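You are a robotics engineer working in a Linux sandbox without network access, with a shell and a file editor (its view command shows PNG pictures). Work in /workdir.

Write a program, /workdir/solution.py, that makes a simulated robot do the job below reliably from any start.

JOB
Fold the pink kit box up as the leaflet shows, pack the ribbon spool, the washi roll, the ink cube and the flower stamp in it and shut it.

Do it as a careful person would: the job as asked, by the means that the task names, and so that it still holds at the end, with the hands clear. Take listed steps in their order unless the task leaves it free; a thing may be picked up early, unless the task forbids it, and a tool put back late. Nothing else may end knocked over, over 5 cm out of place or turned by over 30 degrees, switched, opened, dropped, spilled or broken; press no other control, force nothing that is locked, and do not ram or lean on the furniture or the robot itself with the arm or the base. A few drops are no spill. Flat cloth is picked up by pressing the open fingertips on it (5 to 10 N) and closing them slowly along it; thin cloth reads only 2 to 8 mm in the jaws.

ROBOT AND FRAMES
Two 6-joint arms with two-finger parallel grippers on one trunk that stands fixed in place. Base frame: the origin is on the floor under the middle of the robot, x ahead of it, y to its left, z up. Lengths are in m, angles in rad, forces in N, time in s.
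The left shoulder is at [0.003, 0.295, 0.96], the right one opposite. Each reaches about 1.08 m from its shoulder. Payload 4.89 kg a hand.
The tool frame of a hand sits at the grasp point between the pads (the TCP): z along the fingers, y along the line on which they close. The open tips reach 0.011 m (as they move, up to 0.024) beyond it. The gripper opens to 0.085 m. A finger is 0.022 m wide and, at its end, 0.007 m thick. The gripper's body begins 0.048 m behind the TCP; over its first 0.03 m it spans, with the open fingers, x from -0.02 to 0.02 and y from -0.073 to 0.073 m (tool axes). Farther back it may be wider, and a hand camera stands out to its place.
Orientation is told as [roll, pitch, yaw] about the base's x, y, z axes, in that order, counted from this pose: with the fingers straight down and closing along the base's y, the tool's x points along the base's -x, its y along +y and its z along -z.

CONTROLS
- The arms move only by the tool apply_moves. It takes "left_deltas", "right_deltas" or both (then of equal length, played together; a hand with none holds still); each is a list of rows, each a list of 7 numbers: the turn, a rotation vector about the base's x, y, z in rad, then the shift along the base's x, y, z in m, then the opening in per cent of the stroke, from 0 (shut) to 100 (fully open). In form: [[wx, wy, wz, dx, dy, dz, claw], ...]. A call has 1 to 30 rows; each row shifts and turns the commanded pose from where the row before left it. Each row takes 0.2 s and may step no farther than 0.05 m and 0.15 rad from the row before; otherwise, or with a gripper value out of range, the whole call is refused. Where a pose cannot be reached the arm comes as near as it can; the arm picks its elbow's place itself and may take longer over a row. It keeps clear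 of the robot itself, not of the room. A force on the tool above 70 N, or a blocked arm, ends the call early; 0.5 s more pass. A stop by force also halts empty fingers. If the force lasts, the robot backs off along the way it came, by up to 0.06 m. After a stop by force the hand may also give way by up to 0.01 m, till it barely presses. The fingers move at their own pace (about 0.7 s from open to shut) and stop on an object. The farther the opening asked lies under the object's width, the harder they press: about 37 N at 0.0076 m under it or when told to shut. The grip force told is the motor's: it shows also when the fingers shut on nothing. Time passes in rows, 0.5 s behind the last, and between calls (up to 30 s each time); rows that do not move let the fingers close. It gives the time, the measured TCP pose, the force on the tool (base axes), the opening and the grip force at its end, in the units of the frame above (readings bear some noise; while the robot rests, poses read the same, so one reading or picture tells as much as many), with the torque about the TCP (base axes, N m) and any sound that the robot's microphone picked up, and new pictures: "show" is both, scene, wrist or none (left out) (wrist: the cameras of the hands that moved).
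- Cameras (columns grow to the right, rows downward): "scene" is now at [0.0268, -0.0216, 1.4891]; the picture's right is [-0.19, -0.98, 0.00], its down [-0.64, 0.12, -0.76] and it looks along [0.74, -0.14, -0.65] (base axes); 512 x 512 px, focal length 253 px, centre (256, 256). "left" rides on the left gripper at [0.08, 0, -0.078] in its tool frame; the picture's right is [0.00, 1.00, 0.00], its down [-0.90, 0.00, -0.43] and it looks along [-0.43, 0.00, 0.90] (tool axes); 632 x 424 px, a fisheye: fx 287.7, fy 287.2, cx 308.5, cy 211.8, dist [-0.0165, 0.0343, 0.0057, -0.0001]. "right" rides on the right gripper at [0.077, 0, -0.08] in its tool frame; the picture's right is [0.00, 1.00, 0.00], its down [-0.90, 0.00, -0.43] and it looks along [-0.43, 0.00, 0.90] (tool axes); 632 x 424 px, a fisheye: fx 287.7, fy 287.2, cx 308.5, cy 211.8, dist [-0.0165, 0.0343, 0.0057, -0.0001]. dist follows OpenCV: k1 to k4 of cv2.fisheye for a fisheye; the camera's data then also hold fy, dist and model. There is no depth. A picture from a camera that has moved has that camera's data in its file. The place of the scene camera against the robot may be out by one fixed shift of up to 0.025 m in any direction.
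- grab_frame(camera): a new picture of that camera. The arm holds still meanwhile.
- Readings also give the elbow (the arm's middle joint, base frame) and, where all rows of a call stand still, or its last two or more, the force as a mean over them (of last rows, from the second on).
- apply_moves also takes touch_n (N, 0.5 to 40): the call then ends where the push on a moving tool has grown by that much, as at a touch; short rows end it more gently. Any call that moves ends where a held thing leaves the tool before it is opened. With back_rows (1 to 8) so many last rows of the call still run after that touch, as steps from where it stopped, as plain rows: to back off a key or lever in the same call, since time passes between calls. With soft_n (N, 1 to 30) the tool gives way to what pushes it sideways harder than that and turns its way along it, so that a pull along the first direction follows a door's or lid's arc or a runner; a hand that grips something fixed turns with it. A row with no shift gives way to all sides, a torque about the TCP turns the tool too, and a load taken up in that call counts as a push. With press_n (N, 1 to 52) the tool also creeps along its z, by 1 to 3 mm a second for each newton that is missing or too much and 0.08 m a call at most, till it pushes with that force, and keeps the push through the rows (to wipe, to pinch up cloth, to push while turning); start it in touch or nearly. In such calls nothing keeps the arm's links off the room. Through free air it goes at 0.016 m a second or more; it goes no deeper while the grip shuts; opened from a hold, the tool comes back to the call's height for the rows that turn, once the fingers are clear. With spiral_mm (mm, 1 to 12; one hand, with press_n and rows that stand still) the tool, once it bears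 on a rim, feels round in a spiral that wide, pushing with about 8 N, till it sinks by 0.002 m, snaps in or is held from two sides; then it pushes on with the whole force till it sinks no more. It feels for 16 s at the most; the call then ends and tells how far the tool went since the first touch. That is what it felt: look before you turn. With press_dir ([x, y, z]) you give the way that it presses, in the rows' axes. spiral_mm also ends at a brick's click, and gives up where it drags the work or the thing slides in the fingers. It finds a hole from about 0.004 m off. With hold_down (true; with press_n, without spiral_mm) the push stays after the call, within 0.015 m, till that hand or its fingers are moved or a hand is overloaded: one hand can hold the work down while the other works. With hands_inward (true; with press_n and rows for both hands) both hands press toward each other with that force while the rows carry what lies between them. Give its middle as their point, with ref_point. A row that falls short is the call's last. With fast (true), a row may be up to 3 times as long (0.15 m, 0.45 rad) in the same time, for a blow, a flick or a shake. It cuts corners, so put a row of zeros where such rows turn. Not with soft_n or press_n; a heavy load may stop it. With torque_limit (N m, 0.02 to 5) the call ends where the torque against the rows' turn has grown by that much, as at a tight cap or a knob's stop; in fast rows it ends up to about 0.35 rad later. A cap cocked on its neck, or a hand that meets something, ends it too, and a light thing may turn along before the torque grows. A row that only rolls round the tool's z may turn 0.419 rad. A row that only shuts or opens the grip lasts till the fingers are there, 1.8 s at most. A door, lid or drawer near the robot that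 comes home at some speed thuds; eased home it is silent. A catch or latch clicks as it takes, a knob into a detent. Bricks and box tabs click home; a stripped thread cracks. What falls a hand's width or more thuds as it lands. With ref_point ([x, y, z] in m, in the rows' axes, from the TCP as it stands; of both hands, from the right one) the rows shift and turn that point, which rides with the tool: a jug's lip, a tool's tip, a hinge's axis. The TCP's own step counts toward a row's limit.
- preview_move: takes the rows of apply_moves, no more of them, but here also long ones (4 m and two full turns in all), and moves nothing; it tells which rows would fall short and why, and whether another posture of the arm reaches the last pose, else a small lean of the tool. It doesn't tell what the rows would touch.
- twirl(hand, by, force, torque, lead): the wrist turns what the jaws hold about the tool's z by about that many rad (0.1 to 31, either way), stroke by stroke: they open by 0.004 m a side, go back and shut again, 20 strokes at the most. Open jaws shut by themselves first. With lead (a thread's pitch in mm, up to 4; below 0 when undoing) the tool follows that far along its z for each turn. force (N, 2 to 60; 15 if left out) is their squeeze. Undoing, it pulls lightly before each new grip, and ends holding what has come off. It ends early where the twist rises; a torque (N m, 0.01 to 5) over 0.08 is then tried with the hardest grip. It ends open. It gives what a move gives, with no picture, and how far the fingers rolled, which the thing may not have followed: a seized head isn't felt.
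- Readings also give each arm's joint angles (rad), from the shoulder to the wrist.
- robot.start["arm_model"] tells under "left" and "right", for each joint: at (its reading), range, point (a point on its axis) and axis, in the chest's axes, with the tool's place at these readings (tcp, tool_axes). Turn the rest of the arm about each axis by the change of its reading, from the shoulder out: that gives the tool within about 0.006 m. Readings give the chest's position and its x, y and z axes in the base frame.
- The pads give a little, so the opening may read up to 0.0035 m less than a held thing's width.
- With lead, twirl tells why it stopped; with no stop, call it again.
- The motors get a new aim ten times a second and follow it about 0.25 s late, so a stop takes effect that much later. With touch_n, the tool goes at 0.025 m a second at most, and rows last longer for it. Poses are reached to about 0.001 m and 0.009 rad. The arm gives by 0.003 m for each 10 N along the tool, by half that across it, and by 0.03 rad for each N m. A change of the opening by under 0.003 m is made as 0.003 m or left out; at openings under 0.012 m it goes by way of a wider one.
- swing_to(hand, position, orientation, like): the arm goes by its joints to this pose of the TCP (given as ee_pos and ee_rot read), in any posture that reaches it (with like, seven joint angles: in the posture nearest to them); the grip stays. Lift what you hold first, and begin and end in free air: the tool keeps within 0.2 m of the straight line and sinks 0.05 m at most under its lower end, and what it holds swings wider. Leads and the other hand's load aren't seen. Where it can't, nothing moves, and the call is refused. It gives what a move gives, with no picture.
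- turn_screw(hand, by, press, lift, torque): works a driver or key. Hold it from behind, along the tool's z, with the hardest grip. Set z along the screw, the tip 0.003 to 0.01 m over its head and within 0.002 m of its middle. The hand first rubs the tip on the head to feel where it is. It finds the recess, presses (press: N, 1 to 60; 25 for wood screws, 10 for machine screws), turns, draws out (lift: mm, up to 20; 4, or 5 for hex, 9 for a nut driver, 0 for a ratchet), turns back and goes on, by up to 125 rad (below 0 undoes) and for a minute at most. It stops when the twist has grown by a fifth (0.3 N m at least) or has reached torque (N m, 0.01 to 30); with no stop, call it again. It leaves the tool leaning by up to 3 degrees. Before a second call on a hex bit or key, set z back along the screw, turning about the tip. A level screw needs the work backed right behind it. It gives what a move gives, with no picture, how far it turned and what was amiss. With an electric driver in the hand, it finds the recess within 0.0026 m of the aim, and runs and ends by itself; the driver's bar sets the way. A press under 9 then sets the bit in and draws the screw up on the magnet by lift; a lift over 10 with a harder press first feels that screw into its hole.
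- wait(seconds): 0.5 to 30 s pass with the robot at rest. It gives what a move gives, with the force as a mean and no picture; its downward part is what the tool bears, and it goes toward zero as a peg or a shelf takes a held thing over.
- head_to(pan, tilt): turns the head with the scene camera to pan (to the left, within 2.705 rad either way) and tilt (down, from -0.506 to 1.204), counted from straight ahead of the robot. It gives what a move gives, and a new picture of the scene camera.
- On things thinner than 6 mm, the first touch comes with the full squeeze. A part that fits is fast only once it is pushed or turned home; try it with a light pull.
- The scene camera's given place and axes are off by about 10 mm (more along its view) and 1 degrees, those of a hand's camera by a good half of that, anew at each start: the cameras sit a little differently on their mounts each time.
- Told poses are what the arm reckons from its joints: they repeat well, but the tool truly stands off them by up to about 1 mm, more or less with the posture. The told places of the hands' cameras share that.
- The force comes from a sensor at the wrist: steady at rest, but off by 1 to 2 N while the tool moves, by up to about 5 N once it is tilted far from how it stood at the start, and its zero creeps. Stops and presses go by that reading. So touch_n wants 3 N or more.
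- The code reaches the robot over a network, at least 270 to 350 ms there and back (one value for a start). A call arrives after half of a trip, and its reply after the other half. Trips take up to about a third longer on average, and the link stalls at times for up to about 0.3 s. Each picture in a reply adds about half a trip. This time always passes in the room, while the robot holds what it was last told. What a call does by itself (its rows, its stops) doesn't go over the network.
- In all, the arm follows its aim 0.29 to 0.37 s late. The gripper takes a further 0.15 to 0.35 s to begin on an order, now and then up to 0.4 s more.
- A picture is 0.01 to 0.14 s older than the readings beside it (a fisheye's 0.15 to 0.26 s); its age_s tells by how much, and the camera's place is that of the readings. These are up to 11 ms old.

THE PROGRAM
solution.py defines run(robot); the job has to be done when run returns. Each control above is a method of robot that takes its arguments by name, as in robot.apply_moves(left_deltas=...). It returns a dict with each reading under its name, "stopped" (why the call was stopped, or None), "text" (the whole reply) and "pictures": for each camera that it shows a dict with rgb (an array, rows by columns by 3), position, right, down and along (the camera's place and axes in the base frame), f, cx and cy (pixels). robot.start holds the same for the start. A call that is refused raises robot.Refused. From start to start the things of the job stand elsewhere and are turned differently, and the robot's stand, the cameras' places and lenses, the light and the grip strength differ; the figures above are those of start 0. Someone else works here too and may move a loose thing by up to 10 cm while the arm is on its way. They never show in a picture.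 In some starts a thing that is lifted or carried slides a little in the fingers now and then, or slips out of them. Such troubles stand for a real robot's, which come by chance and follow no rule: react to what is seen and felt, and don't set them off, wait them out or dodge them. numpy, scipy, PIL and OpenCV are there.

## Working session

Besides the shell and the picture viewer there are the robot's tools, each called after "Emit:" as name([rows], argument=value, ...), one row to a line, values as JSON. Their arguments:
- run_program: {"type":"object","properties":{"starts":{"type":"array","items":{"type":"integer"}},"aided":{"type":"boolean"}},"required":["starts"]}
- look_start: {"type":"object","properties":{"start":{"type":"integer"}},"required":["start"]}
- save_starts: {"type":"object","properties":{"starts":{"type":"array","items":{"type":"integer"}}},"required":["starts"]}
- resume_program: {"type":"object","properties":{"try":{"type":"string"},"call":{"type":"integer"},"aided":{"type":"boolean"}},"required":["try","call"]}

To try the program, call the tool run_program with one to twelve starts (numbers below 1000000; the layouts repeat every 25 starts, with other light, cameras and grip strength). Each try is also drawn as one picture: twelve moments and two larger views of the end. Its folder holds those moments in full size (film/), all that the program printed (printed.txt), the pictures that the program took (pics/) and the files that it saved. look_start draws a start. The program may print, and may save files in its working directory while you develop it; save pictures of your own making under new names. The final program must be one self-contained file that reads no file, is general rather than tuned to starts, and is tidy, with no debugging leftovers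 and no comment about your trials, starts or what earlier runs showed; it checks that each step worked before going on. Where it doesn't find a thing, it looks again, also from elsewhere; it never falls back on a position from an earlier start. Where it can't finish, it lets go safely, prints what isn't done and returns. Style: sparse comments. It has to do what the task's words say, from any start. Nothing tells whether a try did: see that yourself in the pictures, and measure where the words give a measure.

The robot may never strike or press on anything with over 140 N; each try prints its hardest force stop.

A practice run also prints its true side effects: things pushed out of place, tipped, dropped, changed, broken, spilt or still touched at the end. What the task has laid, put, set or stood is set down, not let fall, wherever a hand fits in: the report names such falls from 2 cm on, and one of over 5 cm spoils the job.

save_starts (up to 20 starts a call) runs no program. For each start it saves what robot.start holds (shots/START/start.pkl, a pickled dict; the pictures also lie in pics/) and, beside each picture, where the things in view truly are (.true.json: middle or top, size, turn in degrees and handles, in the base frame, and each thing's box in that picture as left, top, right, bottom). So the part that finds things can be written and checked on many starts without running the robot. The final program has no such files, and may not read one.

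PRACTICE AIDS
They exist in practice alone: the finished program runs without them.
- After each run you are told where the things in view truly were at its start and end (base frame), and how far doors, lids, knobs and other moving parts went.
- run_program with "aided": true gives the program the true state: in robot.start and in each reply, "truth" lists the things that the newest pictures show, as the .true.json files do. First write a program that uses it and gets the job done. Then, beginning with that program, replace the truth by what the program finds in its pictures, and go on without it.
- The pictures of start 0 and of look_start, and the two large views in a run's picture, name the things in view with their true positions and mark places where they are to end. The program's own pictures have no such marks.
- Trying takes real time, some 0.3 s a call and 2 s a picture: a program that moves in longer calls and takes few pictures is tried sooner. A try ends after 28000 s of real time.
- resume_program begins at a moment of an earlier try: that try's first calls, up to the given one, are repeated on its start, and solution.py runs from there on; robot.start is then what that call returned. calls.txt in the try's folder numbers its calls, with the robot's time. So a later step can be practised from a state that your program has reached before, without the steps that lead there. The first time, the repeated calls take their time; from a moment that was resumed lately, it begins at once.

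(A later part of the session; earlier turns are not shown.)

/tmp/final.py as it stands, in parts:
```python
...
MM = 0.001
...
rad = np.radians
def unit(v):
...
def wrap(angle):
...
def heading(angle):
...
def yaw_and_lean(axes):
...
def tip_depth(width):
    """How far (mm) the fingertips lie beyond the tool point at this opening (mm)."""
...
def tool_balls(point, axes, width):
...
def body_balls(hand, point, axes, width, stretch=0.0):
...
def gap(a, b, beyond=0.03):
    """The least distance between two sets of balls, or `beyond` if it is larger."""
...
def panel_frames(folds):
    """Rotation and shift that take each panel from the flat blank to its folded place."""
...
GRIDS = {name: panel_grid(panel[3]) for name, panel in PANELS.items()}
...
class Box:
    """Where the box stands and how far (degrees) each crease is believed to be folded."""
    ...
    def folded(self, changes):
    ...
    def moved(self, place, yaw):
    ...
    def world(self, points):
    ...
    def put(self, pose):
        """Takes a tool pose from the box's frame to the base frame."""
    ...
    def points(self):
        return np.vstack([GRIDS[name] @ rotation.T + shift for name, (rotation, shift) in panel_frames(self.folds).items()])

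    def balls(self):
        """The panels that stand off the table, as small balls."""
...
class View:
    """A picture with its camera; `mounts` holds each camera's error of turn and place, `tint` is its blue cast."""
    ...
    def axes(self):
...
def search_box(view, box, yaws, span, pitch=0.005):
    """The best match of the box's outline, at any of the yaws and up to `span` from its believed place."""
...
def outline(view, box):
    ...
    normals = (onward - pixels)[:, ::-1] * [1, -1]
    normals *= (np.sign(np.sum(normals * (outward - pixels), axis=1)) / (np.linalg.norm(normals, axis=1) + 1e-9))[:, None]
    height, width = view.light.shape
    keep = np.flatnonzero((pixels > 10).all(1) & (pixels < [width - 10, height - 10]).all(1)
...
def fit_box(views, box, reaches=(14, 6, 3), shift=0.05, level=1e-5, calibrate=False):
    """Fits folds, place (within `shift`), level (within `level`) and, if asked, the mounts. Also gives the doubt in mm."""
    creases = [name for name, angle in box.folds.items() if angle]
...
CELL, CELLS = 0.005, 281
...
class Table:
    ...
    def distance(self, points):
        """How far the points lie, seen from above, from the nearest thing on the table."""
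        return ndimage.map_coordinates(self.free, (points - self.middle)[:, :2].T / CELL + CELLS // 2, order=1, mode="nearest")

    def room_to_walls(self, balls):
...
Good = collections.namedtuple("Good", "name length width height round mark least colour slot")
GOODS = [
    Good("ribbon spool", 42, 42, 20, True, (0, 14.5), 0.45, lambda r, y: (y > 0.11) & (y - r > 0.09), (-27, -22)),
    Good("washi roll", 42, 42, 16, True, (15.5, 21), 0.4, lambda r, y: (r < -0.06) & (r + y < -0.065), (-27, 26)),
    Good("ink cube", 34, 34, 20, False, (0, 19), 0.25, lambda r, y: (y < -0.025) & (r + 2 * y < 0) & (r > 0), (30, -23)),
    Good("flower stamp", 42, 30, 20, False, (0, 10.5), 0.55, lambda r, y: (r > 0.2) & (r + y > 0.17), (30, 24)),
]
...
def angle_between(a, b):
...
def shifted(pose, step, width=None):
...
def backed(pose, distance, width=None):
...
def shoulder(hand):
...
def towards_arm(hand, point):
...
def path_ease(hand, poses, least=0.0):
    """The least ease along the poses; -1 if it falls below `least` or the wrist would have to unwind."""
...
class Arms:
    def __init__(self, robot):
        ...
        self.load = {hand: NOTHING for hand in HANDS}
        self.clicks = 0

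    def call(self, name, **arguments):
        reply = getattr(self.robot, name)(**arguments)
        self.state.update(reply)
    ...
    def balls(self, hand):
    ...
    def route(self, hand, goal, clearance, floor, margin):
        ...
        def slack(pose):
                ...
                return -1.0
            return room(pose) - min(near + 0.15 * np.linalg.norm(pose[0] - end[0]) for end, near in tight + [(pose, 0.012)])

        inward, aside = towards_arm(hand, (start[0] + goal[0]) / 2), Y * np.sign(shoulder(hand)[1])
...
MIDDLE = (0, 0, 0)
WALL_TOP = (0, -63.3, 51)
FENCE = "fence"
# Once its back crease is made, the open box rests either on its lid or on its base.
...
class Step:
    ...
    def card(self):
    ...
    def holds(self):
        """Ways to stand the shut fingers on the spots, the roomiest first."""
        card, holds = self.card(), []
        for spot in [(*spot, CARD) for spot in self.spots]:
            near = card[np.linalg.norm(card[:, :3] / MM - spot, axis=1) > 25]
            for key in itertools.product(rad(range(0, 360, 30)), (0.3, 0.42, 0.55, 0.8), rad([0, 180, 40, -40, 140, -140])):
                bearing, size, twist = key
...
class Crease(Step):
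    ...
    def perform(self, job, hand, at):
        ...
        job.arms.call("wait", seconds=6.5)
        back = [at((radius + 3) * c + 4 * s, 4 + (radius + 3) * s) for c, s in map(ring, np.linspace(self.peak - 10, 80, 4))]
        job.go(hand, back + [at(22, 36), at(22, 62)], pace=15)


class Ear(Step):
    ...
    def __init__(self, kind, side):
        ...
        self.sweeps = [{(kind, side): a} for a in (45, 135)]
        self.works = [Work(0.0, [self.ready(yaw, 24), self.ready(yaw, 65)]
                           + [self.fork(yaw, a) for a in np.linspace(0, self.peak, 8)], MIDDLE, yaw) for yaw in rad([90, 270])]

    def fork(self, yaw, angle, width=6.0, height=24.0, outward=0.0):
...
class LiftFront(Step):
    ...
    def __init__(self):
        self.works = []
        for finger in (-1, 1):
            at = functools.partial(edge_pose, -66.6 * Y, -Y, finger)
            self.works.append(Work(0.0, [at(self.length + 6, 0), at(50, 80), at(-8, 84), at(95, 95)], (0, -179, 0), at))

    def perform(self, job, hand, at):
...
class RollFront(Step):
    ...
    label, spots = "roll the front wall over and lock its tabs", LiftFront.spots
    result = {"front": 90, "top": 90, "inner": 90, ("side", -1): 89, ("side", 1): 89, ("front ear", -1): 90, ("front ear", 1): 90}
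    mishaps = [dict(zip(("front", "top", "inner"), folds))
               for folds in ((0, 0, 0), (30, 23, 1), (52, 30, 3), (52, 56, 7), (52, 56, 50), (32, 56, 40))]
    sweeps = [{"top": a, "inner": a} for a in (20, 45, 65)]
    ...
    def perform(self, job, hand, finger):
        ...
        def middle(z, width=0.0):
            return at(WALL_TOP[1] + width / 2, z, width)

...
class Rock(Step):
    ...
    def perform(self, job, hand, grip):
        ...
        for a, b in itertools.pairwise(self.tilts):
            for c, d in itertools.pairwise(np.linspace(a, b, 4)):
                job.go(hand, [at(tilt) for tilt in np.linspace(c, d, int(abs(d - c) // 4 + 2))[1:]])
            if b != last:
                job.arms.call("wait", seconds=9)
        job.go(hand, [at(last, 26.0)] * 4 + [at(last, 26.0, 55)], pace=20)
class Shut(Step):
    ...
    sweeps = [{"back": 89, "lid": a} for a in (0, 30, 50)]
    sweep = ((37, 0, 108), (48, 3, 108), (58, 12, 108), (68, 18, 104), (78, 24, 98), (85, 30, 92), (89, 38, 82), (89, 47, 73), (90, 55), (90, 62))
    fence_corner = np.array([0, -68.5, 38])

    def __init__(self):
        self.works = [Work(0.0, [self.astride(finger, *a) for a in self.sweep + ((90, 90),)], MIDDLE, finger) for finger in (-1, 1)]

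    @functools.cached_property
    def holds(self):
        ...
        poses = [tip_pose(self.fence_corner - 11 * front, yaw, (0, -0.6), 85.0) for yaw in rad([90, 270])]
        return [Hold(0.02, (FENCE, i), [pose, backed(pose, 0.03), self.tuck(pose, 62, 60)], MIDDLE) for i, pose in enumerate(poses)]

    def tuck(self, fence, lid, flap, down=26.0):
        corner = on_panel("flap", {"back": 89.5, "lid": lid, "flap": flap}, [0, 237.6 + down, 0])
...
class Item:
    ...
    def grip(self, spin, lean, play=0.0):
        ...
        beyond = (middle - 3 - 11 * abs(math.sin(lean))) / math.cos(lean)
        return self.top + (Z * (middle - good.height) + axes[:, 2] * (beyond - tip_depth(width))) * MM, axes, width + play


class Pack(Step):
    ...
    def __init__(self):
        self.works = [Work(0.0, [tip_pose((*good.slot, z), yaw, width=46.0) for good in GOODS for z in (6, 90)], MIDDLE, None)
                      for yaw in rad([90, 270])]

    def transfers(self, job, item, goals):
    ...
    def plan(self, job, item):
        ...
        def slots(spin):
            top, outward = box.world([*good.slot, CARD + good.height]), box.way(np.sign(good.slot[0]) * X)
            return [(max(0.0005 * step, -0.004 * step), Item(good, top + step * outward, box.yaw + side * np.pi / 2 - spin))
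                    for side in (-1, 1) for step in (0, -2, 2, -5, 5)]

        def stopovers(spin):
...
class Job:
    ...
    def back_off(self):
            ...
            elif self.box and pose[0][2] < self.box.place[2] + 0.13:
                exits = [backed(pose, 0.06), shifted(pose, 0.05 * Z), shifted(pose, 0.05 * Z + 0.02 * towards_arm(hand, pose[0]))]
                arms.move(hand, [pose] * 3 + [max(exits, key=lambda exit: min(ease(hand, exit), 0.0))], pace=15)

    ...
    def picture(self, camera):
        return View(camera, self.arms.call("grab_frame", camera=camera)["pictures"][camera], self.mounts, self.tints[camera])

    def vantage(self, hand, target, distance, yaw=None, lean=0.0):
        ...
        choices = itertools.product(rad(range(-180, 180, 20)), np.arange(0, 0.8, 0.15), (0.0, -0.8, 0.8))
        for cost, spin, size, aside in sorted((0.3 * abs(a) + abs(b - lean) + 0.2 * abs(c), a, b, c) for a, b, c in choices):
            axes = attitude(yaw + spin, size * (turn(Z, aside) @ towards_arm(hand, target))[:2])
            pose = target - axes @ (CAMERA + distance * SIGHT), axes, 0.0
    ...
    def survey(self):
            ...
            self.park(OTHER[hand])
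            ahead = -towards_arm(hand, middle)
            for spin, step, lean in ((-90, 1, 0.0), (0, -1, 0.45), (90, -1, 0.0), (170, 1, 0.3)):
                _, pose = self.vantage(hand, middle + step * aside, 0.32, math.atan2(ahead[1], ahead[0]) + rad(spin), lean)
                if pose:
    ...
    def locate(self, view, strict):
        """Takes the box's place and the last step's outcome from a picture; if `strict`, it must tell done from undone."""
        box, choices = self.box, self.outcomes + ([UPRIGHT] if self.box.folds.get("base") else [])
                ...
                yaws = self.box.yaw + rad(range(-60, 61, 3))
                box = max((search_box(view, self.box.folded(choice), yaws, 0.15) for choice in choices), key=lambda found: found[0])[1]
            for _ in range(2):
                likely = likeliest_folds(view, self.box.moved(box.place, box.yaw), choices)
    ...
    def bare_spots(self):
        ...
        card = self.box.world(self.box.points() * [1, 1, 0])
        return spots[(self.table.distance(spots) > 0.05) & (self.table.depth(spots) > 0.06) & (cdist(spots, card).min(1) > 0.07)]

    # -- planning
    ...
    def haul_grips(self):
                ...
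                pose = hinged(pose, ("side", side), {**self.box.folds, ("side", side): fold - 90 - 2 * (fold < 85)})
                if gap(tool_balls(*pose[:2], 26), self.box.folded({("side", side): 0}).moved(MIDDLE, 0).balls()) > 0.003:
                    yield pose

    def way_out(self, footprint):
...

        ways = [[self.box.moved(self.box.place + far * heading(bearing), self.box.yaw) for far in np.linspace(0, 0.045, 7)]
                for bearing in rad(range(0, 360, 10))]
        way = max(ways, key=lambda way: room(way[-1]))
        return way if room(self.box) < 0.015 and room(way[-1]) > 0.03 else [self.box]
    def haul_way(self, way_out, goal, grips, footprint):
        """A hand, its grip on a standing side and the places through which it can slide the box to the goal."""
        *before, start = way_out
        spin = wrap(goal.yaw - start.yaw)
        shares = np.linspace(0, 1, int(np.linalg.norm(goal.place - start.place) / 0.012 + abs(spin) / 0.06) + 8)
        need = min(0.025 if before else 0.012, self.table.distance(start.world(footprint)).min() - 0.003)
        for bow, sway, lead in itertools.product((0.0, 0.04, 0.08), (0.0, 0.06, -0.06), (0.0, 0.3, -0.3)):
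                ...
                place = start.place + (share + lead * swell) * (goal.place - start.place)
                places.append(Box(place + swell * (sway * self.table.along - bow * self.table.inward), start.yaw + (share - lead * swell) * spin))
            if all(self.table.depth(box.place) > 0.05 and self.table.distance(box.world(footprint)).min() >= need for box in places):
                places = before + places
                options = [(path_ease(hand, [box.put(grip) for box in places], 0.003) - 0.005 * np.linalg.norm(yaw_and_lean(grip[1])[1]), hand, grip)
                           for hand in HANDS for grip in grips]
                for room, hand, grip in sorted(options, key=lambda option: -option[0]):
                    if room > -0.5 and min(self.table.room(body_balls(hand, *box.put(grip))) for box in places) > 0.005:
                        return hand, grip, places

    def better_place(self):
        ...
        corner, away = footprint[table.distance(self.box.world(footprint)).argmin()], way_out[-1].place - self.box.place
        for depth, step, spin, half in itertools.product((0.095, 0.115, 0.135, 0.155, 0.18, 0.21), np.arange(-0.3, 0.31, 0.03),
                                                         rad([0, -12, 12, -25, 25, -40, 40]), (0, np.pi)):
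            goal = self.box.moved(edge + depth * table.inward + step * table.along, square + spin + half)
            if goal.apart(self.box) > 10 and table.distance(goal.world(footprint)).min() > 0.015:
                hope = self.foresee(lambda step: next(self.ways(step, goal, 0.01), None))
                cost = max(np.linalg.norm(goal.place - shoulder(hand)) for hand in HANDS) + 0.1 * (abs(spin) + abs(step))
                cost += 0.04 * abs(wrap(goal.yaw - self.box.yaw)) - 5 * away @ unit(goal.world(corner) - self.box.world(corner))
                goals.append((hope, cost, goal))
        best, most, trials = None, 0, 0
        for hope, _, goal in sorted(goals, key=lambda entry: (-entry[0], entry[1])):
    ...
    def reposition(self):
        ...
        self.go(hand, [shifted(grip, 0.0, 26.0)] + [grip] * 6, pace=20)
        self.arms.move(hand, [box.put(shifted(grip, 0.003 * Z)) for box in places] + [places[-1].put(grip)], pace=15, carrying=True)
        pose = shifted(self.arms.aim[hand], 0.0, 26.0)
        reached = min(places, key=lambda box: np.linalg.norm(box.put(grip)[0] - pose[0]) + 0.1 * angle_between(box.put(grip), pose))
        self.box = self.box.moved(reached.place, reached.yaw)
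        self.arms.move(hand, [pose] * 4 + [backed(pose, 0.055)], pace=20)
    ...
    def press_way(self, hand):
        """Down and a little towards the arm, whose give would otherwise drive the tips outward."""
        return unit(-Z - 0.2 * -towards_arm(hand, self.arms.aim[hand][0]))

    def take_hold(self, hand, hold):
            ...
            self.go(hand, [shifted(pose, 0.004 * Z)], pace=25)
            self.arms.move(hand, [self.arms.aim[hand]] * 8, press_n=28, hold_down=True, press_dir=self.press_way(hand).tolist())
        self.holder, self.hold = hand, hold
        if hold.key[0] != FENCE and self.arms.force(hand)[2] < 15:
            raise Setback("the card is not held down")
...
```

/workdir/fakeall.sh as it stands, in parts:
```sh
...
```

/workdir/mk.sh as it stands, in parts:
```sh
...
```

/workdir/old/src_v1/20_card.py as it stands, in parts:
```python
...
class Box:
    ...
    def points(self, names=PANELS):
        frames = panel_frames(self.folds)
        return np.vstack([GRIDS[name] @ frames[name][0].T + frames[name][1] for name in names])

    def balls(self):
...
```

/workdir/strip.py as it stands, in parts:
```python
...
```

```bash
cd /workdir; cat > /tmp/tidy.py <<'EOF'
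from ed import sub
sub('src/20_card.py',
'''        return np.vstack([GRIDS[name] @ rotation.T + shift for name, (rotation, shift) in panel_frames(self.folds).items()])
''','''        frames = panel_frames(self.folds)
        return np.vstack([GRIDS[name] @ rotation.T + shift for name, (rotation, shift) in frames.items()])
''')
sub('src/25_vision.py',
'''    normals *= (np.sign(np.sum(normals * (outward - pixels), axis=1)) / (np.linalg.norm(normals, axis=1) + 1e-9))[:, None]
''','''    signs = np.sign(np.sum(normals * (outward - pixels), axis=1))
    normals *= (signs / (np.linalg.norm(normals, axis=1) + 1e-9))[:, None]
''',
'''"""Fits folds, place (within `shift`), level (within `level`) and, if asked, the mounts. Also gives the doubt in mm."""''',
'''"""Fits folds, place (within `shift`), level (within `level`) and, if asked, mounts; also gives the doubt (mm)."""''')
sub('src/27_table.py',
'''        return ndimage.map_coordinates(self.free, (points - self.middle)[:, :2].T / CELL + CELLS // 2, order=1, mode="nearest")
''','''        cells = (points - self.middle)[:, :2].T / CELL + CELLS // 2
        return ndimage.map_coordinates(self.free, cells, order=1, mode="nearest")
''')
sub('src/28_goods.py',
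'''    Good("ink cube", 34, 34, 20, False, (0, 19), 0.25, lambda r, y: (y < -0.025) & (r + 2 * y < 0) & (r > 0), (30, -23)),
''','''    Good("ink cube", 34, 34, 20, False, (0, 19), 0.25, lambda r, y: (y < -0.025) & (0 < r) & (r < -2 * y), (30, -23)),
''')
sub('src/30_motion.py',
'''            return room(pose) - min(near + 0.15 * np.linalg.norm(pose[0] - end[0]) for end, near in tight + [(pose, 0.012)])
''','''            return room(pose) - min(0.012, *(near + 0.15 * np.linalg.norm(pose[0] - end[0]) for end, near in tight))
''')
sub('src/35_steps.py',
'''WALL_TOP = (0, -63.3, 51)
''','',
'''        card, holds = self.card(), []
''','''        card, holds, twists = self.card(), [], rad([0, 180, 40, -40, 140, -140])
''',
'''(0.3, 0.42, 0.55, 0.8), rad([0, 180, 40, -40, 140, -140])):''','''(0.3, 0.42, 0.55, 0.8), twists):''',
'''        back = [at((radius + 3) * c + 4 * s, 4 + (radius + 3) * s) for c, s in map(ring, np.linspace(self.peak - 10, 80, 4))]
''','''        back = [at((radius + 3) * c + 4 * s, 4 + (radius + 3) * s)
                for c, s in map(ring, np.linspace(self.peak - 10, 80, 4))]
''',
'''        self.works = [Work(0.0, [self.ready(yaw, 24), self.ready(yaw, 65)]
                           + [self.fork(yaw, a) for a in np.linspace(0, self.peak, 8)], MIDDLE, yaw) for yaw in rad([90, 270])]
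''','''        self.works = []
        for yaw in rad([90, 270]):
            swing = [self.fork(yaw, a) for a in np.linspace(0, self.peak, 8)]
            self.works.append(Work(0.0, [self.ready(yaw, 24), self.ready(yaw, 65)] + swing, MIDDLE, yaw))
''',
'''    result = {"front": 90, "top": 90, "inner": 90, ("side", -1): 89, ("side", 1): 89, ("front ear", -1): 90, ("front ear", 1): 90}
''','''    result = {"front": 90, "top": 90, "inner": 90,
              ("side", -1): 89, ("side", 1): 89, ("front ear", -1): 90, ("front ear", 1): 90}
''',
'''        self.clicks = 0
        self.works = [Work(0.0, [self.astride(finger, *a) for a in ((-180, 15, 0), (-150, 50, 0), (-78, 78, 0), (-41, 58, 46.0), (-41, 14))], MIDDLE, finger)
                      for finger in (-1, 1)]
''','''        marks = (-180, 15, 0), (-150, 50, 0), (-78, 78, 0), (-41, 58, 46.0), (-41, 14)
        self.works = [Work(0.0, [self.astride(finger, *mark) for mark in marks], MIDDLE, finger) for finger in (-1, 1)]
        self.clicks = 0
''',
'''at(WALL_TOP[1] + width / 2, z, width)''','''at(-63.3 + width / 2, z, width)''',
'''            for c, d in itertools.pairwise(np.linspace(a, b, 4)):
                job.go(hand, [at(tilt) for tilt in np.linspace(c, d, int(abs(d - c) // 4 + 2))[1:]])
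                REP(job, hand, 'tilt %.0f' % d, True)
''','''            job.go(hand, [at(tilt) for tilt in np.linspace(a, b, abs(b - a) // 4 + 3)[1:]])
            REP(job, hand, 'tilt %.0f' % b, True)
''',
'''    sweep = ((37, 0, 108), (48, 3, 108), (58, 12, 108), (68, 18, 104), (78, 24, 98), (85, 30, 92), (89, 38, 82), (89, 47, 73), (90, 55), (90, 62))
''','''    sweep = ((37, 0, 108), (48, 3, 108), (58, 12, 108), (68, 18, 104), (78, 24, 98),
             (85, 30, 92), (89, 38, 82), (89, 47, 73), (90, 55), (90, 62))
''',
'''        self.works = [Work(0.0, [self.astride(finger, *a) for a in self.sweep + ((90, 90),)], MIDDLE, finger) for finger in (-1, 1)]
''','''        marks = self.sweep + ((90, 90),)
        self.works = [Work(0.0, [self.astride(finger, *mark) for mark in marks], MIDDLE, finger) for finger in (-1, 1)]
''',
'''        return [Hold(0.02, (FENCE, i), [pose, backed(pose, 0.03), self.tuck(pose, 62, 60)], MIDDLE) for i, pose in enumerate(poses)]
''','''        return [Hold(0.02, (FENCE, i), [pose, backed(pose, 0.03), self.tuck(pose, 62, 60)], MIDDLE)
                for i, pose in enumerate(poses)]
''')
sub('src/37_pack.py',
'''        return self.top + (Z * (middle - good.height) + axes[:, 2] * (beyond - tip_depth(width))) * MM, axes, width + play
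''','''        point = self.top + (Z * (middle - good.height) + axes[:, 2] * (beyond - tip_depth(width))) * MM
        return point, axes, width + play
''',
'''        self.works = [Work(0.0, [tip_pose((*good.slot, z), yaw, width=46.0) for good in GOODS for z in (6, 90)], MIDDLE, None)
                      for yaw in rad([90, 270])]
''','''        points = [(*good.slot, z) for good in GOODS for z in (6, 90)]
        self.works = [Work(0.0, [tip_pose(point, yaw, width=46.0) for point in points], MIDDLE, None)
                      for yaw in rad([90, 270])]
''',
'''            return [(max(0.0005 * step, -0.004 * step), Item(good, top + step * outward, box.yaw + side * np.pi / 2 - spin))
                    for side in (-1, 1) for step in (0, -2, 2, -5, 5)]
''','''            return [(max(0.0005 * step, -0.004 * step), Item(good, top + step * outward, box.yaw + across - spin))
                    for across in rad([-90, 90]) for step in (0, -2, 2, -5, 5)]
''')
sub('src/40_job.py',
'''                exits = [backed(pose, 0.06), shifted(pose, 0.05 * Z), shifted(pose, 0.05 * Z + 0.02 * towards_arm(hand, pose[0]))]
''','''                raised = shifted(pose, 0.05 * Z)
                exits = [backed(pose, 0.06), raised, shifted(raised, 0.02 * towards_arm(hand, pose[0]))]
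''',
'''        return View(camera, self.arms.call("grab_frame", camera=camera)["pictures"][camera], self.mounts, self.tints[camera])
''','''        picture = self.arms.call("grab_frame", camera=camera)["pictures"][camera]
        return View(camera, picture, self.mounts, self.tints[camera])
''',
'''        for cost, spin, size, aside in sorted((0.3 * abs(a) + abs(b - lean) + 0.2 * abs(c), a, b, c) for a, b, c in choices):
''','''        choices = sorted((0.3 * abs(a) + abs(b - lean) + 0.2 * abs(c), a, b, c) for a, b, c in choices)
        for cost, spin, size, aside in choices:
''',
'''            ahead = -towards_arm(hand, middle)
''','''            ahead = -towards_arm(hand, middle)
            bearing = math.atan2(ahead[1], ahead[0])
''',
'''0.32, math.atan2(ahead[1], ahead[0]) + rad(spin), lean)''','''0.32, bearing + rad(spin), lean)''',
'''"""Takes the box's place and the last step's outcome from a picture; if `strict`, it must tell done from undone."""''',
'''"""Reads the box's place and the last step's outcome; if `strict`, the picture must tell done from undone."""''',
'''                box = max((search_box(view, self.box.folded(choice), yaws, 0.15) for choice in choices), key=lambda found: found[0])[1]
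''','''                found = [search_box(view, self.box.folded(choice), yaws, 0.15) for choice in choices]
                box = max(found, key=lambda match: match[0])[1]
''',
'''        return spots[(self.table.distance(spots) > 0.05) & (self.table.depth(spots) > 0.06) & (cdist(spots, card).min(1) > 0.07)]
''','''        bare = (self.table.distance(spots) > 0.05) & (self.table.depth(spots) > 0.06)
        return spots[bare & (cdist(spots, card).min(1) > 0.07)]
''',
'''                if gap(tool_balls(*pose[:2], 26), self.box.folded({("side", side): 0}).moved(MIDDLE, 0).balls()) > 0.003:
''','''                rest = self.box.folded({("side", side): 0}).moved(MIDDLE, 0)
                if gap(tool_balls(*pose[:2], 26), rest.balls()) > 0.003:
''',
'''        ways = [[self.box.moved(self.box.place + far * heading(bearing), self.box.yaw) for far in np.linspace(0, 0.045, 7)]
                for bearing in rad(range(0, 360, 10))]
''','''        ways = [[self.box.moved(self.box.place + far * out, self.box.yaw) for far in np.linspace(0, 0.045, 7)]
                for out in map(heading, rad(range(0, 360, 10)))]
''',
'''        *before, start = way_out
        spin = wrap(goal.yaw - start.yaw)
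''','''        *before, start = way_out
        table, spin = self.table, wrap(goal.yaw - start.yaw)
''',
'''0.012, self.table.distance(start.world(footprint)).min() - 0.003)''','''0.012, table.distance(start.world(footprint)).min() - 0.003)''',
'''                places.append(Box(place + swell * (sway * self.table.along - bow * self.table.inward), start.yaw + (share - lead * swell) * spin))
            if all(self.table.depth(box.place) > 0.05 and self.table.distance(box.world(footprint)).min() >= need for box in places):
                places = before + places
                options = [(path_ease(hand, [box.put(grip) for box in places], 0.003) - 0.005 * np.linalg.norm(yaw_and_lean(grip[1])[1]), hand, grip)
                           for hand in HANDS for grip in grips]
                for room, hand, grip in sorted(options, key=lambda option: -option[0]):
                    if room > -0.5 and min(self.table.room(body_balls(hand, *box.put(grip))) for box in places) > 0.005:
                        return hand, grip, places
''','''                place += swell * (sway * table.along - bow * table.inward)
                places.append(Box(place, start.yaw + (share - lead * swell) * spin))
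            if any(table.depth(box.place) < 0.05 or table.distance(box.world(footprint)).min() < need for box in places):
                continue
            places, options = before + places, []
            for hand, grip in itertools.product(HANDS, grips):
                room = path_ease(hand, [box.put(grip) for box in places], 0.003)
                options.append((room - 0.005 * np.linalg.norm(yaw_and_lean(grip[1])[1]), hand, grip))
            for room, hand, grip in sorted(options, key=lambda option: -option[0]):
                if room > -0.5 and min(table.room(body_balls(hand, *box.put(grip))) for box in places) > 0.005:
                    return hand, grip, places
'''.replace("            if any(table.depth(box.place) < 0.05 or table.distance(box.world(footprint)).min() < need for box in places):\n","            if any(table.depth(at.place) < 0.05 or table.distance(at.world(footprint)).min() < need for at in places):\n"),
'''        for depth, step, spin, half in itertools.product((0.095, 0.115, 0.135, 0.155, 0.18, 0.21), np.arange(-0.3, 0.31, 0.03),
                                                         rad([0, -12, 12, -25, 25, -40, 40]), (0, np.pi)):
''','''        depths, spins = (0.095, 0.115, 0.135, 0.155, 0.18, 0.21), rad([0, -12, 12, -25, 25, -40, 40])
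        for depth, step, spin, half in itertools.product(depths, np.arange(-0.3, 0.31, 0.03), spins, (0, np.pi)):
''',
'''                cost = max(np.linalg.norm(goal.place - shoulder(hand)) for hand in HANDS) + 0.1 * (abs(spin) + abs(step))
                cost += 0.04 * abs(wrap(goal.yaw - self.box.yaw)) - 5 * away @ unit(goal.world(corner) - self.box.world(corner))
''','''                cost = max(np.linalg.norm(goal.place - shoulder(hand)) for hand in HANDS)
                cost += 0.1 * (abs(spin) + abs(step)) + 0.04 * abs(wrap(goal.yaw - self.box.yaw))
                cost -= 5 * away @ unit(goal.world(corner) - self.box.world(corner))
''',
'''        self.arms.move(hand, [box.put(shifted(grip, 0.003 * Z)) for box in places] + [places[-1].put(grip)], pace=15, carrying=True)
''','''        slide = [box.put(shifted(grip, 0.003 * Z)) for box in places]
        self.arms.move(hand, slide + [places[-1].put(grip)], pace=15, carrying=True)
''',
'''        reached = min(places, key=lambda box: np.linalg.norm(box.put(grip)[0] - pose[0]) + 0.1 * angle_between(box.put(grip), pose))
''','''        reached = places[np.argmin([np.linalg.norm(at[0] - pose[0]) + 0.1 * angle_between(at, pose) for at in slide])]
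''',
'''            self.arms.move(hand, [self.arms.aim[hand]] * 8, press_n=28, hold_down=True, press_dir=self.press_way(hand).tolist())
''','''            self.arms.move(hand, [self.arms.aim[hand]] * 8,
                           press_n=28, hold_down=True, press_dir=self.press_way(hand).tolist())
''',
'''unit(-Z - 0.2 * -towards_arm(hand, self.arms.aim[hand][0]))''','''unit(0.2 * towards_arm(hand, self.arms.aim[hand][0]) - Z)''')
EOF
PYTHONPATH=. python3 /tmp/tidy.py && python3 strip.py /tmp/final.py && awk 'length>120 {print FNR": "length": "$0}' /tmp/final.py; grep -n "WALL_TOP" src/*.py; python3 -m pyflakes /tmp/final.py 2>&1 | head
```

```text
1727 lines
python3.13: No module named pyflakes
```

```bash
cd /workdir; cat src/25_vision.py src/20_card.py
```

```text
# ---------------------------------------------------------------- pictures

PINK, CARD_BLUE = 0.07, 1.055
MOUNT_PLAY = {"scene": [0.02] * 3 + [0.02] * 3, "left": [0.012] * 3 + [0.006] * 3, "right": [0.012] * 3 + [0.006] * 3}


class View:
    """A picture with its camera; `mounts` holds each camera's error of turn and place, `tint` is its blue cast."""

    def __init__(self, name, picture, mounts, tint=1.0):
        self.name, self.picture, self.mounts = name, picture, mounts
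        self.told = np.array([picture["right"], picture["down"], picture["along"]], float).T
        self.focal = np.array([picture["f"], picture.get("fy", picture["f"])], float)
        self.centre = np.array([picture["cx"], picture["cy"]], float)
        self.lens = np.array(picture["dist"], float) if picture.get("model") == "fisheye" else None
        rgb = cv2.GaussianBlur(np.asarray(picture["rgb"], np.float32), (0, 0), 0.8)
        glare = np.clip((rgb[..., 0] - 235) / 20, 0, 1)
        self.rgb = rgb * np.float32([tint, 1, 1 / tint])
        red, green, blue = cv2.split(self.rgb)
        self.light, self.magenta = red + green + blue, red - 2 * green + blue
        self.red, self.yellow = (red - green) / (self.light + 45), (green - blue) / (self.light + 45)
        self.pink = np.minimum(self.red - 2 * self.yellow, 2 * self.red)
        self.pink += 0.6 * glare * np.maximum(self.pink, 0)
        self.card = ((self.pink > PINK) & (self.light > 90)).astype(np.float32)
        self.wood = ((self.pink < -0.02) & (self.red > 0.02) & (self.light > 120)).astype(np.float32)

    @property
    def eye(self):
        return self.picture["position"] + self.told @ self.mounts[self.name][3:]

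    @property
    def axes(self):
        return self.told @ turn(self.mounts[self.name][:3], 1.0)

    def project(self, points):
        seen = (np.asarray(points) - self.eye) @ self.axes
        if self.lens is None:
            return self.centre + self.focal * seen[..., :2] / np.maximum(seen[..., 2:], 1e-3)
        size = np.linalg.norm(seen[..., :2], axis=-1, keepdims=True) + 1e-12
        angle = np.arctan2(size, seen[..., 2:])
        bent = angle * np.polyval([*self.lens[::-1], 1.0], np.minimum(angle, 1.5) ** 2)
        return self.centre + self.focal * bent * seen[..., :2] / size

    def rays(self, pixels):
        flat = (np.asarray(pixels, float) - self.centre) / self.focal
        if self.lens is None:
            return np.c_[flat, np.ones(len(flat))] @ self.axes.T
        bent = angle = np.linalg.norm(flat, axis=1) + 1e-12
        for _ in range(8):
            angle = bent / np.polyval([*self.lens[::-1], 1.0], np.minimum(angle, 1.5) ** 2)
        return np.c_[flat * (np.sin(angle) / bent)[:, None], np.cos(angle)] @ self.axes.T

    def on_level(self, rays, z):
        return self.eye + rays * ((z - self.eye[2]) / np.minimum(rays[:, 2:], -1e-3))

    def read(self, channel, pixels):
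        return ndimage.map_coordinates(channel, [pixels[..., 1], pixels[..., 0]], order=1)

    def from_above(self, channel, middle, size, pitch):
        """The channel as it lies on the level of `middle`; rows run along x, columns along y."""
        steps = (np.arange(size) - (size - 1) / 2) * pitch
        grid = np.stack([*np.meshgrid(steps, steps, indexing="ij"), np.zeros((size, size))], axis=-1) + middle
        return cv2.remap(channel, self.project(grid).astype(np.float32), None, cv2.INTER_LINEAR)


def card_tint(view, box):
    """How much bluer than it truly is the flat card looks in the picture."""
    pixels = view.project(box.world(box.points()))
    pixels = pixels[view.read(view.card, pixels) > 0.5]
    ratios = view.read(view.rgb[..., 2], pixels) / view.read(view.rgb[..., 1], pixels)
    return np.median(ratios) / CARD_BLUE if len(pixels) > 50 else 1.0


def search_box(view, box, yaws, span, pitch=0.005):
    """The best match of the box's outline, at any of the yaws and up to `span` from its believed place."""
    size = 2 * int(0.4 / pitch) + 1
    wide = size + 2 * int(span / pitch)
    card, wood = (view.from_above(channel, box.place, wide, pitch) for channel in (view.card, view.wood))
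    frames, best = panel_frames(box.folds), (-np.inf, box)
    for yaw in yaws:
        trial, shape = Box(box.place, yaw), np.zeros((size, size), np.uint8)
        for name, (rotation, shift) in frames.items():
            corners = trial.world([rotation @ [x, y, HALF] + shift for x, y in PANELS[name][3]])
            cells = (view.on_level(corners - view.eye, box.place[2]) - box.place)[:, 1::-1] / pitch + size // 2
            cv2.fillConvexPoly(shape, np.round(np.clip(cells, -999, 999) * 16).astype(np.int32), 1, shift=4)
        border = cv2.dilate(shape, np.ones((9, 9), np.uint8)) - shape
        match = (cv2.matchTemplate(card - 2 * wood, shape.astype(np.float32), cv2.TM_CCORR)
                 - 1.5 * cv2.matchTemplate(card, border.astype(np.float32), cv2.TM_CCORR)) * pitch**2
        if match.max() > best[0]:
            step = (np.array(np.unravel_index(match.argmax(), match.shape)) - len(match) // 2) * pitch
            best = (match.max(), Box(box.place + [*step, 0], yaw, box.folds))
    return best


def outline(view, box):
    """The places where the card should border on something else: panel, point on it, pixel, outward normal."""
    names, points, placed = [], [], []
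    for name, (rotation, shift) in panel_frames(box.folds).items():
        rim = RIMS[name]
        face = np.full(len(rim), CARD if (box.local(view.eye) - shift) @ rotation[:, 2] > HALF else 0.0)
        names += [name] * len(rim)
        points.append(np.c_[rim[:, :2], face])
        placed.append([np.c_[rim[:, :2] + step, face] @ rotation.T + shift
                       for step in (0, rim[:, 2:], rim[:, :1:-1] * [1, -1])])
    pixels, outward, onward = view.project(box.world(np.concatenate(placed, axis=1)))
    normals = (onward - pixels)[:, ::-1] * [1, -1]
    signs = np.sign(np.sum(normals * (outward - pixels), axis=1))
    normals *= (signs / (np.linalg.norm(normals, axis=1) + 1e-9))[:, None]
    height, width = view.light.shape
    keep = np.flatnonzero((pixels > 10).all(1) & (pixels < [width - 10, height - 10]).all(1)
                          & (np.linalg.norm(pixels - view.centre, axis=1) < 300))
    for step in (3, 8):
        keep = keep[~box.hides(view.eye, view.rays(pixels[keep] + step * normals[keep]))]
    return [names[i] for i in keep], np.vstack(points)[keep], pixels[keep], normals[keep]


def edges(view, box, reach):
    """Like outline, but with the pixels moved to the nearest edge of the pink; those without one are left out."""
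    names, points, pixels, normals = outline(view, box)
    steps = np.arange(-reach - 6, reach + 6.1, 0.5)
    lines = pixels[:, None] + steps[:, None] * normals[:, None]
    magenta, pink, light = (view.read(channel, lines) for channel in (view.magenta, view.pink, view.light))
    at = np.arange(12, len(steps) - 12)
    fall = magenta[:, :-4] - magenta[:, 4:]
    before, here, after = fall[:, at - 3], fall[:, at - 2], fall[:, at - 1]
    good = ((here >= before) & (here > after) & (pink[:, at - 6] > PINK) & (pink[:, at + 7] < PINK)
            & (here > 0.25 * magenta[:, at - 6]) & (light[:, at + 12] > 0.45 * light[:, at - 6]))
    offsets = steps[at] + 0.25 * (before - after) / np.minimum(before - 2 * here + after, -1e-6)
    keep = np.flatnonzero(good.any(1))
    offset = offsets[keep, np.where(good, abs(offsets), 1e9)[keep].argmin(1)]
    return [names[i] for i in keep], points[keep], pixels[keep] + offset[:, None] * normals[keep], normals[keep]


def fit_box(views, box, reaches=(14, 6, 3), shift=0.05, level=1e-5, calibrate=False):
    """Fits folds, place (within `shift`), level (within `level`) and, if asked, mounts; also gives the doubt (mm)."""
    creases = [name for name, angle in box.folds.items() if angle]
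    cameras = sorted({view.name for view in views}) if calibrate else []
    mounts = views[0].mounts
    prior = np.r_[box.place, box.yaw, [box.folds[name] for name in creases], np.zeros(6 * len(cameras))]
    play = np.r_[shift, shift, level, 6 * shift, [3.0] * len(creases), np.ravel([MOUNT_PLAY[name] for name in cameras])]
    guess = np.r_[np.zeros(4 + len(creases)), np.ravel([mounts[name] / MOUNT_PLAY[name] for name in cameras])]

    def unpack(guess):
        values = prior + play * guess
        mounts.update(zip(cameras, values[4 + len(creases):].reshape(-1, 6)))
        return Box(values[:3], values[3], zip(creases, values[4:]))

    def misfit(guess, found):
        trial = unpack(guess)
        frames = panel_frames(trial.folds)
        rotations, shifts = (np.array(part) for part in zip(*frames.values()))
        errors = []
        for view, (panels, points, pixels, normals) in zip(views, found):
            placed = np.einsum("nij,nj->ni", rotations[panels], points) + shifts[panels]
            errors.append(np.sum((view.project(trial.world(placed)) - pixels) * normals, axis=1))
        return np.concatenate(errors)

    for reach in reaches:
        found = [edges(view, unpack(guess), reach) for view in views]
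        found = [(np.array([list(PANELS).index(name) for name in names], int), *rest) for names, *rest in found]
        for _ in range(4):
            errors = misfit(guess, found)
            slopes = np.array([misfit(guess + step, found) - errors for step in 1e-3 * np.eye(len(guess))]).T / 1e-3
            weights = 0.15 / (1 + (errors / (0.3 * reach)) ** 2)
            spread = np.linalg.inv(slopes.T * weights @ slopes + np.eye(len(guess)))
            guess = guess - spread @ (slopes.T * weights @ errors + guess)
    sigma = np.sqrt(np.diag(spread)) * play
    FIT.update(n=len(errors), rms=np.sqrt(np.mean(errors**2)) if len(errors) else 9, sigma=sigma)
    return unpack(guess), math.hypot(sigma[0], sigma[1], 0.1 * sigma[3]) / MM


def discord(view, box):
    """The share of the expected outline that has bare table inside it or card outside it."""
    _, _, pixels, normals = outline(view, box)
    step = max(3.0, 0.004 * view.focal[0] / np.linalg.norm(view.eye - box.place))
    inside, outside = pixels - step * normals, pixels + step * normals
    covered = box.hides(view.eye, view.rays(inside))
    wrong = (covered & (view.read(view.wood, inside) > 0.5)) | (view.read(view.card, outside) > 0.5)
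    right = (view.read(view.card, inside) > 0.5) & (view.read(view.wood, outside) > 0.5)
    FIT.update(wrong=wrong.sum(), right=right.sum())
    return wrong.sum() / (wrong.sum() + right.sum() + 15)


def likeliest_folds(view, box, choices):
    """Of several sets of folds, those that fit the picture about as well as the best."""
    trials = [box.folded(choice) for choice in choices]
    points = np.unique(np.vstack([trial.points() for trial in trials]).round(), axis=0)
    rays = box.world(points) - view.eye
    pixels = view.project(box.world(points))
    card, wood = view.read(view.card, pixels) > 0.5, view.read(view.wood, pixels) > 0.5
    faults = np.array([(wood & trial.hides(view.eye, rays, -2)).sum() + (card & ~trial.hides(view.eye, rays, 2)).sum()
                       for trial in trials])
    FIT.update(faults=faults)
    return [choice for choice, count in zip(choices, faults) if count <= 1.1 * faults.min() + 6]

# ---------------------------------------------------------------- the kit box (mm; x to a side, y to the lid)

CARD = 2.8
HALF = CARD / 2
WALL = 48.2


def both(half):
    return half + [(-x, y) for x, y in reversed(half)]


def flipped(side, outline):
    return [(side * x, y) for x, y in outline]


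# name: (parent, a point of its crease, the way it lies out from the crease, flat outline)
# Base and back wall both count from the table, on which their common crease lies.
PANELS = {
    "base": (None, (0, 66.6), -Y, both([(81.6, -66.6), (81.6, 66.6)])),
    "front": ("base", (0, -66.6), -Y, both([(83, -114.9), (83, -66.6)])),
    "top": ("front", (0, -114.9), -Y, both([(78, -121.6), (78, -114.9)])),
    "inner": ("top", (0, -121.6), -Y, both([(77, -169), (77, -121.6)])),
    "back": (None, (0, 66.6), Y, both([(82.5, 66.6), (82.5, 114.7)])),
    "lid": ("back", (0, 114.7), Y, both([(77, 114.7), (77, 237.6)])),
    "flap": ("lid", (0, 237.6), Y, both([(73, 237.6), (61, 277.5)])),
}
for _s in (-1, 1):
    PANELS["side", _s] = ("base", (81.6 * _s, 0), X * _s,
                          flipped(_s, [(81.6, -63.4), (129.8, -63.4), (129.8, 63.4), (81.6, 63.4)]))
    PANELS["front ear", _s] = (("side", _s), (0, -63.4), -Y,
                               flipped(_s, [(84, -63.4), (84, -124.5), (116, -124.5), (128, -111), (128, -63.4)]))
    PANELS["back ear", _s] = (("side", _s), (0, 63.4), Y,
                              flipped(_s, [(84, 63.4), (84, 118), (116, 118), (128, 105), (128, 63.4)]))
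    PANELS["tab", _s] = ("inner", (0, -169), -Y, flipped(_s, [(27, -169), (28, -172), (61, -172), (62, -169)]))
    PANELS["wing", _s] = ("lid", (77 * _s, 0), X * _s,
                          flipped(_s, [(77, 120), (95, 128), (110, 148), (117, 167), (117, 217), (77, 230)]))


def panel_frames(folds):
    """Rotation and shift that take each panel from the flat blank to its folded place."""
    frames = {}
    for name, (parent, (x, y), out, _) in PANELS.items():
        crease = np.array([x, y, HALF])
        fold = turn(np.cross(out, Z), rad(folds.get(name, 0.0)))
        rotation, shift = frames[parent] if parent else (np.eye(3), np.zeros(3))
        frames[name] = rotation @ fold, rotation @ (crease - fold @ crease) + shift
    return frames


def panel_grid(outline, pitch=9.0):
    corners = np.array(outline, np.float32)
    low, high = corners.min(0), corners.max(0)
    xs, ys = (np.linspace(a, b, int((b - a) / pitch) + 2) for a, b in zip(low, high))
    return np.array([(x, y, HALF) for x in xs for y in ys
                     if cv2.pointPolygonTest(corners, (float(x), float(y)), True) > -2])


GRIDS = {name: panel_grid(panel[3]) for name, panel in PANELS.items()}


def panel_sides(outline):
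    """The outline's sides: first corner, last corner and outward normal of each."""
    first = np.array(outline, float)
    last = np.roll(first, -1, axis=0)
    normals = (last - first)[:, ::-1] * [1, -1] / np.linalg.norm(last - first, axis=1)[:, None]
    return first, last, normals * np.sign(np.sum(normals * (first - first.mean(0)), axis=1))[:, None]


def panel_rim(outline, pitch=5.0):
    return np.array([(*(a + (b - a) * s / length), *normal) for a, b, normal in zip(*panel_sides(outline))
                     for length in [np.linalg.norm(b - a)] for s in np.arange(3, length - 2.5, pitch)])


SIDES = {name: panel_sides(panel[3]) for name, panel in PANELS.items()}
RIMS = {name: panel_rim(panel[3]) for name, panel in PANELS.items()}


class Box:
    """Where the box stands and how far (degrees) each crease is believed to be folded."""

    def __init__(self, place, yaw, folds=()):
        self.place, self.yaw, self.folds = np.array(place, float), float(yaw), dict(folds)
        self.axes = turn(Z, self.yaw)

    def folded(self, changes):
        return Box(self.place, self.yaw, {**self.folds, **changes})

    def moved(self, place, yaw):
        return Box(place, yaw, self.folds)

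    def way(self, step):
        return np.asarray(step, float) @ self.axes.T * MM

    def world(self, points):
        return self.way(points) + self.place

    def local(self, points):
        return (np.asarray(points) - self.place) @ self.axes / MM

    def apart(self, other):
        """By how much (mm) the two places differ at the base's corners."""
        corners = [(x, y, 0) for x, y in PANELS["base"][3]]
        return np.linalg.norm((self.world(corners) - other.world(corners))[:, :2], axis=1).max() / MM

    def put(self, pose):
        """Takes a tool pose from the box's frame to the base frame."""
        return self.place + self.axes @ pose[0], self.axes @ pose[1], pose[2]

    def points(self):
        frames = panel_frames(self.folds)
        return np.vstack([GRIDS[name] @ rotation.T + shift for name, (rotation, shift) in frames.items()])

    def balls(self):
        """The panels that stand off the table, as small balls."""
        points = self.points()
        points = np.vstack([points[points[:, 2] > 6], [0, 0, -1000]])
        return np.c_[self.world(points), np.full(len(points), 2 * MM)]

    def hides(self, eye, rays, margin=0.0):
        """Which rays from the eye meet the card."""
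        met = np.zeros(len(rays), bool)
        for name, (rotation, shift) in panel_frames(self.folds).items():
            start, ways = (self.local(eye) - shift) @ rotation, rays @ self.axes @ rotation
            for level in (0.0, CARD):
                far = (level - start[2]) / np.where(abs(ways[:, 2]) < 1e-9, 1e-9, ways[:, 2])
                first, _, normals = SIDES[name]
                out = (start[:2] + far[:, None] * ways[:, :2]) @ normals.T - np.sum(first * normals, axis=1)
                met |= (far > 0) & (out.max(1) < margin)
        return met
```

```bash
cd /workdir; ./mk.sh dbg; timeout 560 ./fakeall.sh 2>&1 | tail -30
```

```text
--- 104
haul 7 0.01 0.052 584 goals 14 trials 10 of 10 ('left', array([0.69 , 0.257, 0.74 ]), 20, 73)
END t680 calls 0 cpu 31 left 0 | 
--- 107
haul 1 0.031 0.031 430 goals 81 trials 5 of 9 ('left', array([0.532, 0.421, 0.74 ]), -110, -133)
haul 1 0.056 0.056 853 goals 41 trials 4 of 4 ('left', array([0.638, 0.315, 0.74 ]), 33, 143)
END t703 calls 0 cpu 58 left 0 | 
--- 108
haul 7 0.011 0.046 295 goals 1 trials 14 of 14 ('left', array([0.694, 0.009, 0.74 ]), -156, 13)
END t690 calls 0 cpu 30 left 0 | 
--- 109
END t655 calls 0 cpu 26 left 0 | 
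--- 113
haul 1 0.026 0.026 740 goals 3 trials 10 of 10 ('left', array([0.724, 0.015, 0.74 ]), -155, -19)
END t693 calls 0 cpu 31 left 0 | 
--- 114
haul 7 0.003 0.046 405 goals 1 trials 14 of 14 ('left', array([0.744, 0.056, 0.74 ]), -13, -16)
END t683 calls 0 cpu 25 left 0 | 
--- 115
haul 7 0.012 0.055 701 goals 1 trials 9 of 9 ('right', array([0.735, 0.003, 0.74 ]), 0, -107)
END t753 calls 0 cpu 29 left 0 | 
--- 119
haul 1 0.067 0.067 891 goals 1 trials 4 of 4 ('left', array([ 0.723, -0.004,  0.74 ]), -1, 27)
END t695 calls 0 cpu 27 left 0 | 
--- 121
haul 7 0.004 0.044 423 goals 1 trials 10 of 10 ('left', array([ 0.675, -0.007,  0.74 ]), -25, 35)
END t701 calls 0 cpu 32 left 0 | 
--- 123
haul 1 0.044 0.044 703 goals 1 trials 14 of 14 ('left', array([ 0.745, -0.012,  0.74 ]), -13, -43)
END t708 calls 0 cpu 32 left 0 | 
```

```bash
cd /workdir; python3 strip.py && cp solution.py old/solution_036.py && python3 -c "import solution" && grep -c "" solution.py; grep -n "#" solution.py | grep -v "^[0-9]*:# ---" 
```

```text
1727 lines
1726
59:# Balls along the links: first and last share of the link, how many, radius.
155:# name: (parent, a point of its crease, the way it lies out from the crease, flat outline)
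156:# Base and back wall both count from the table, on which their common crease lies.
467:CLUTTER = 0.045  # height allowed for whatever lies on the table
540:# `mark` gives the radii of the colour on top, `least` the match that counts as seen, `slot` the place in the box.
754:# `path` samples the working hand's way; `footing` has to lie on the table.
759:# Once its back crease is made, the open box rests either on its lid or on its base.
953:        # A single fingertip curls when its back is pushed, so the jaws stay shut till the panel lies level.
964:        # The inner wall rides up on its tabs, so the jaws rise with it as they shut.
1239:LEVEL = 0.74  # first guess of the table's height
1253:    # -- getting about
1329:    # -- looking
1497:    # -- planning
1618:    # -- working
```

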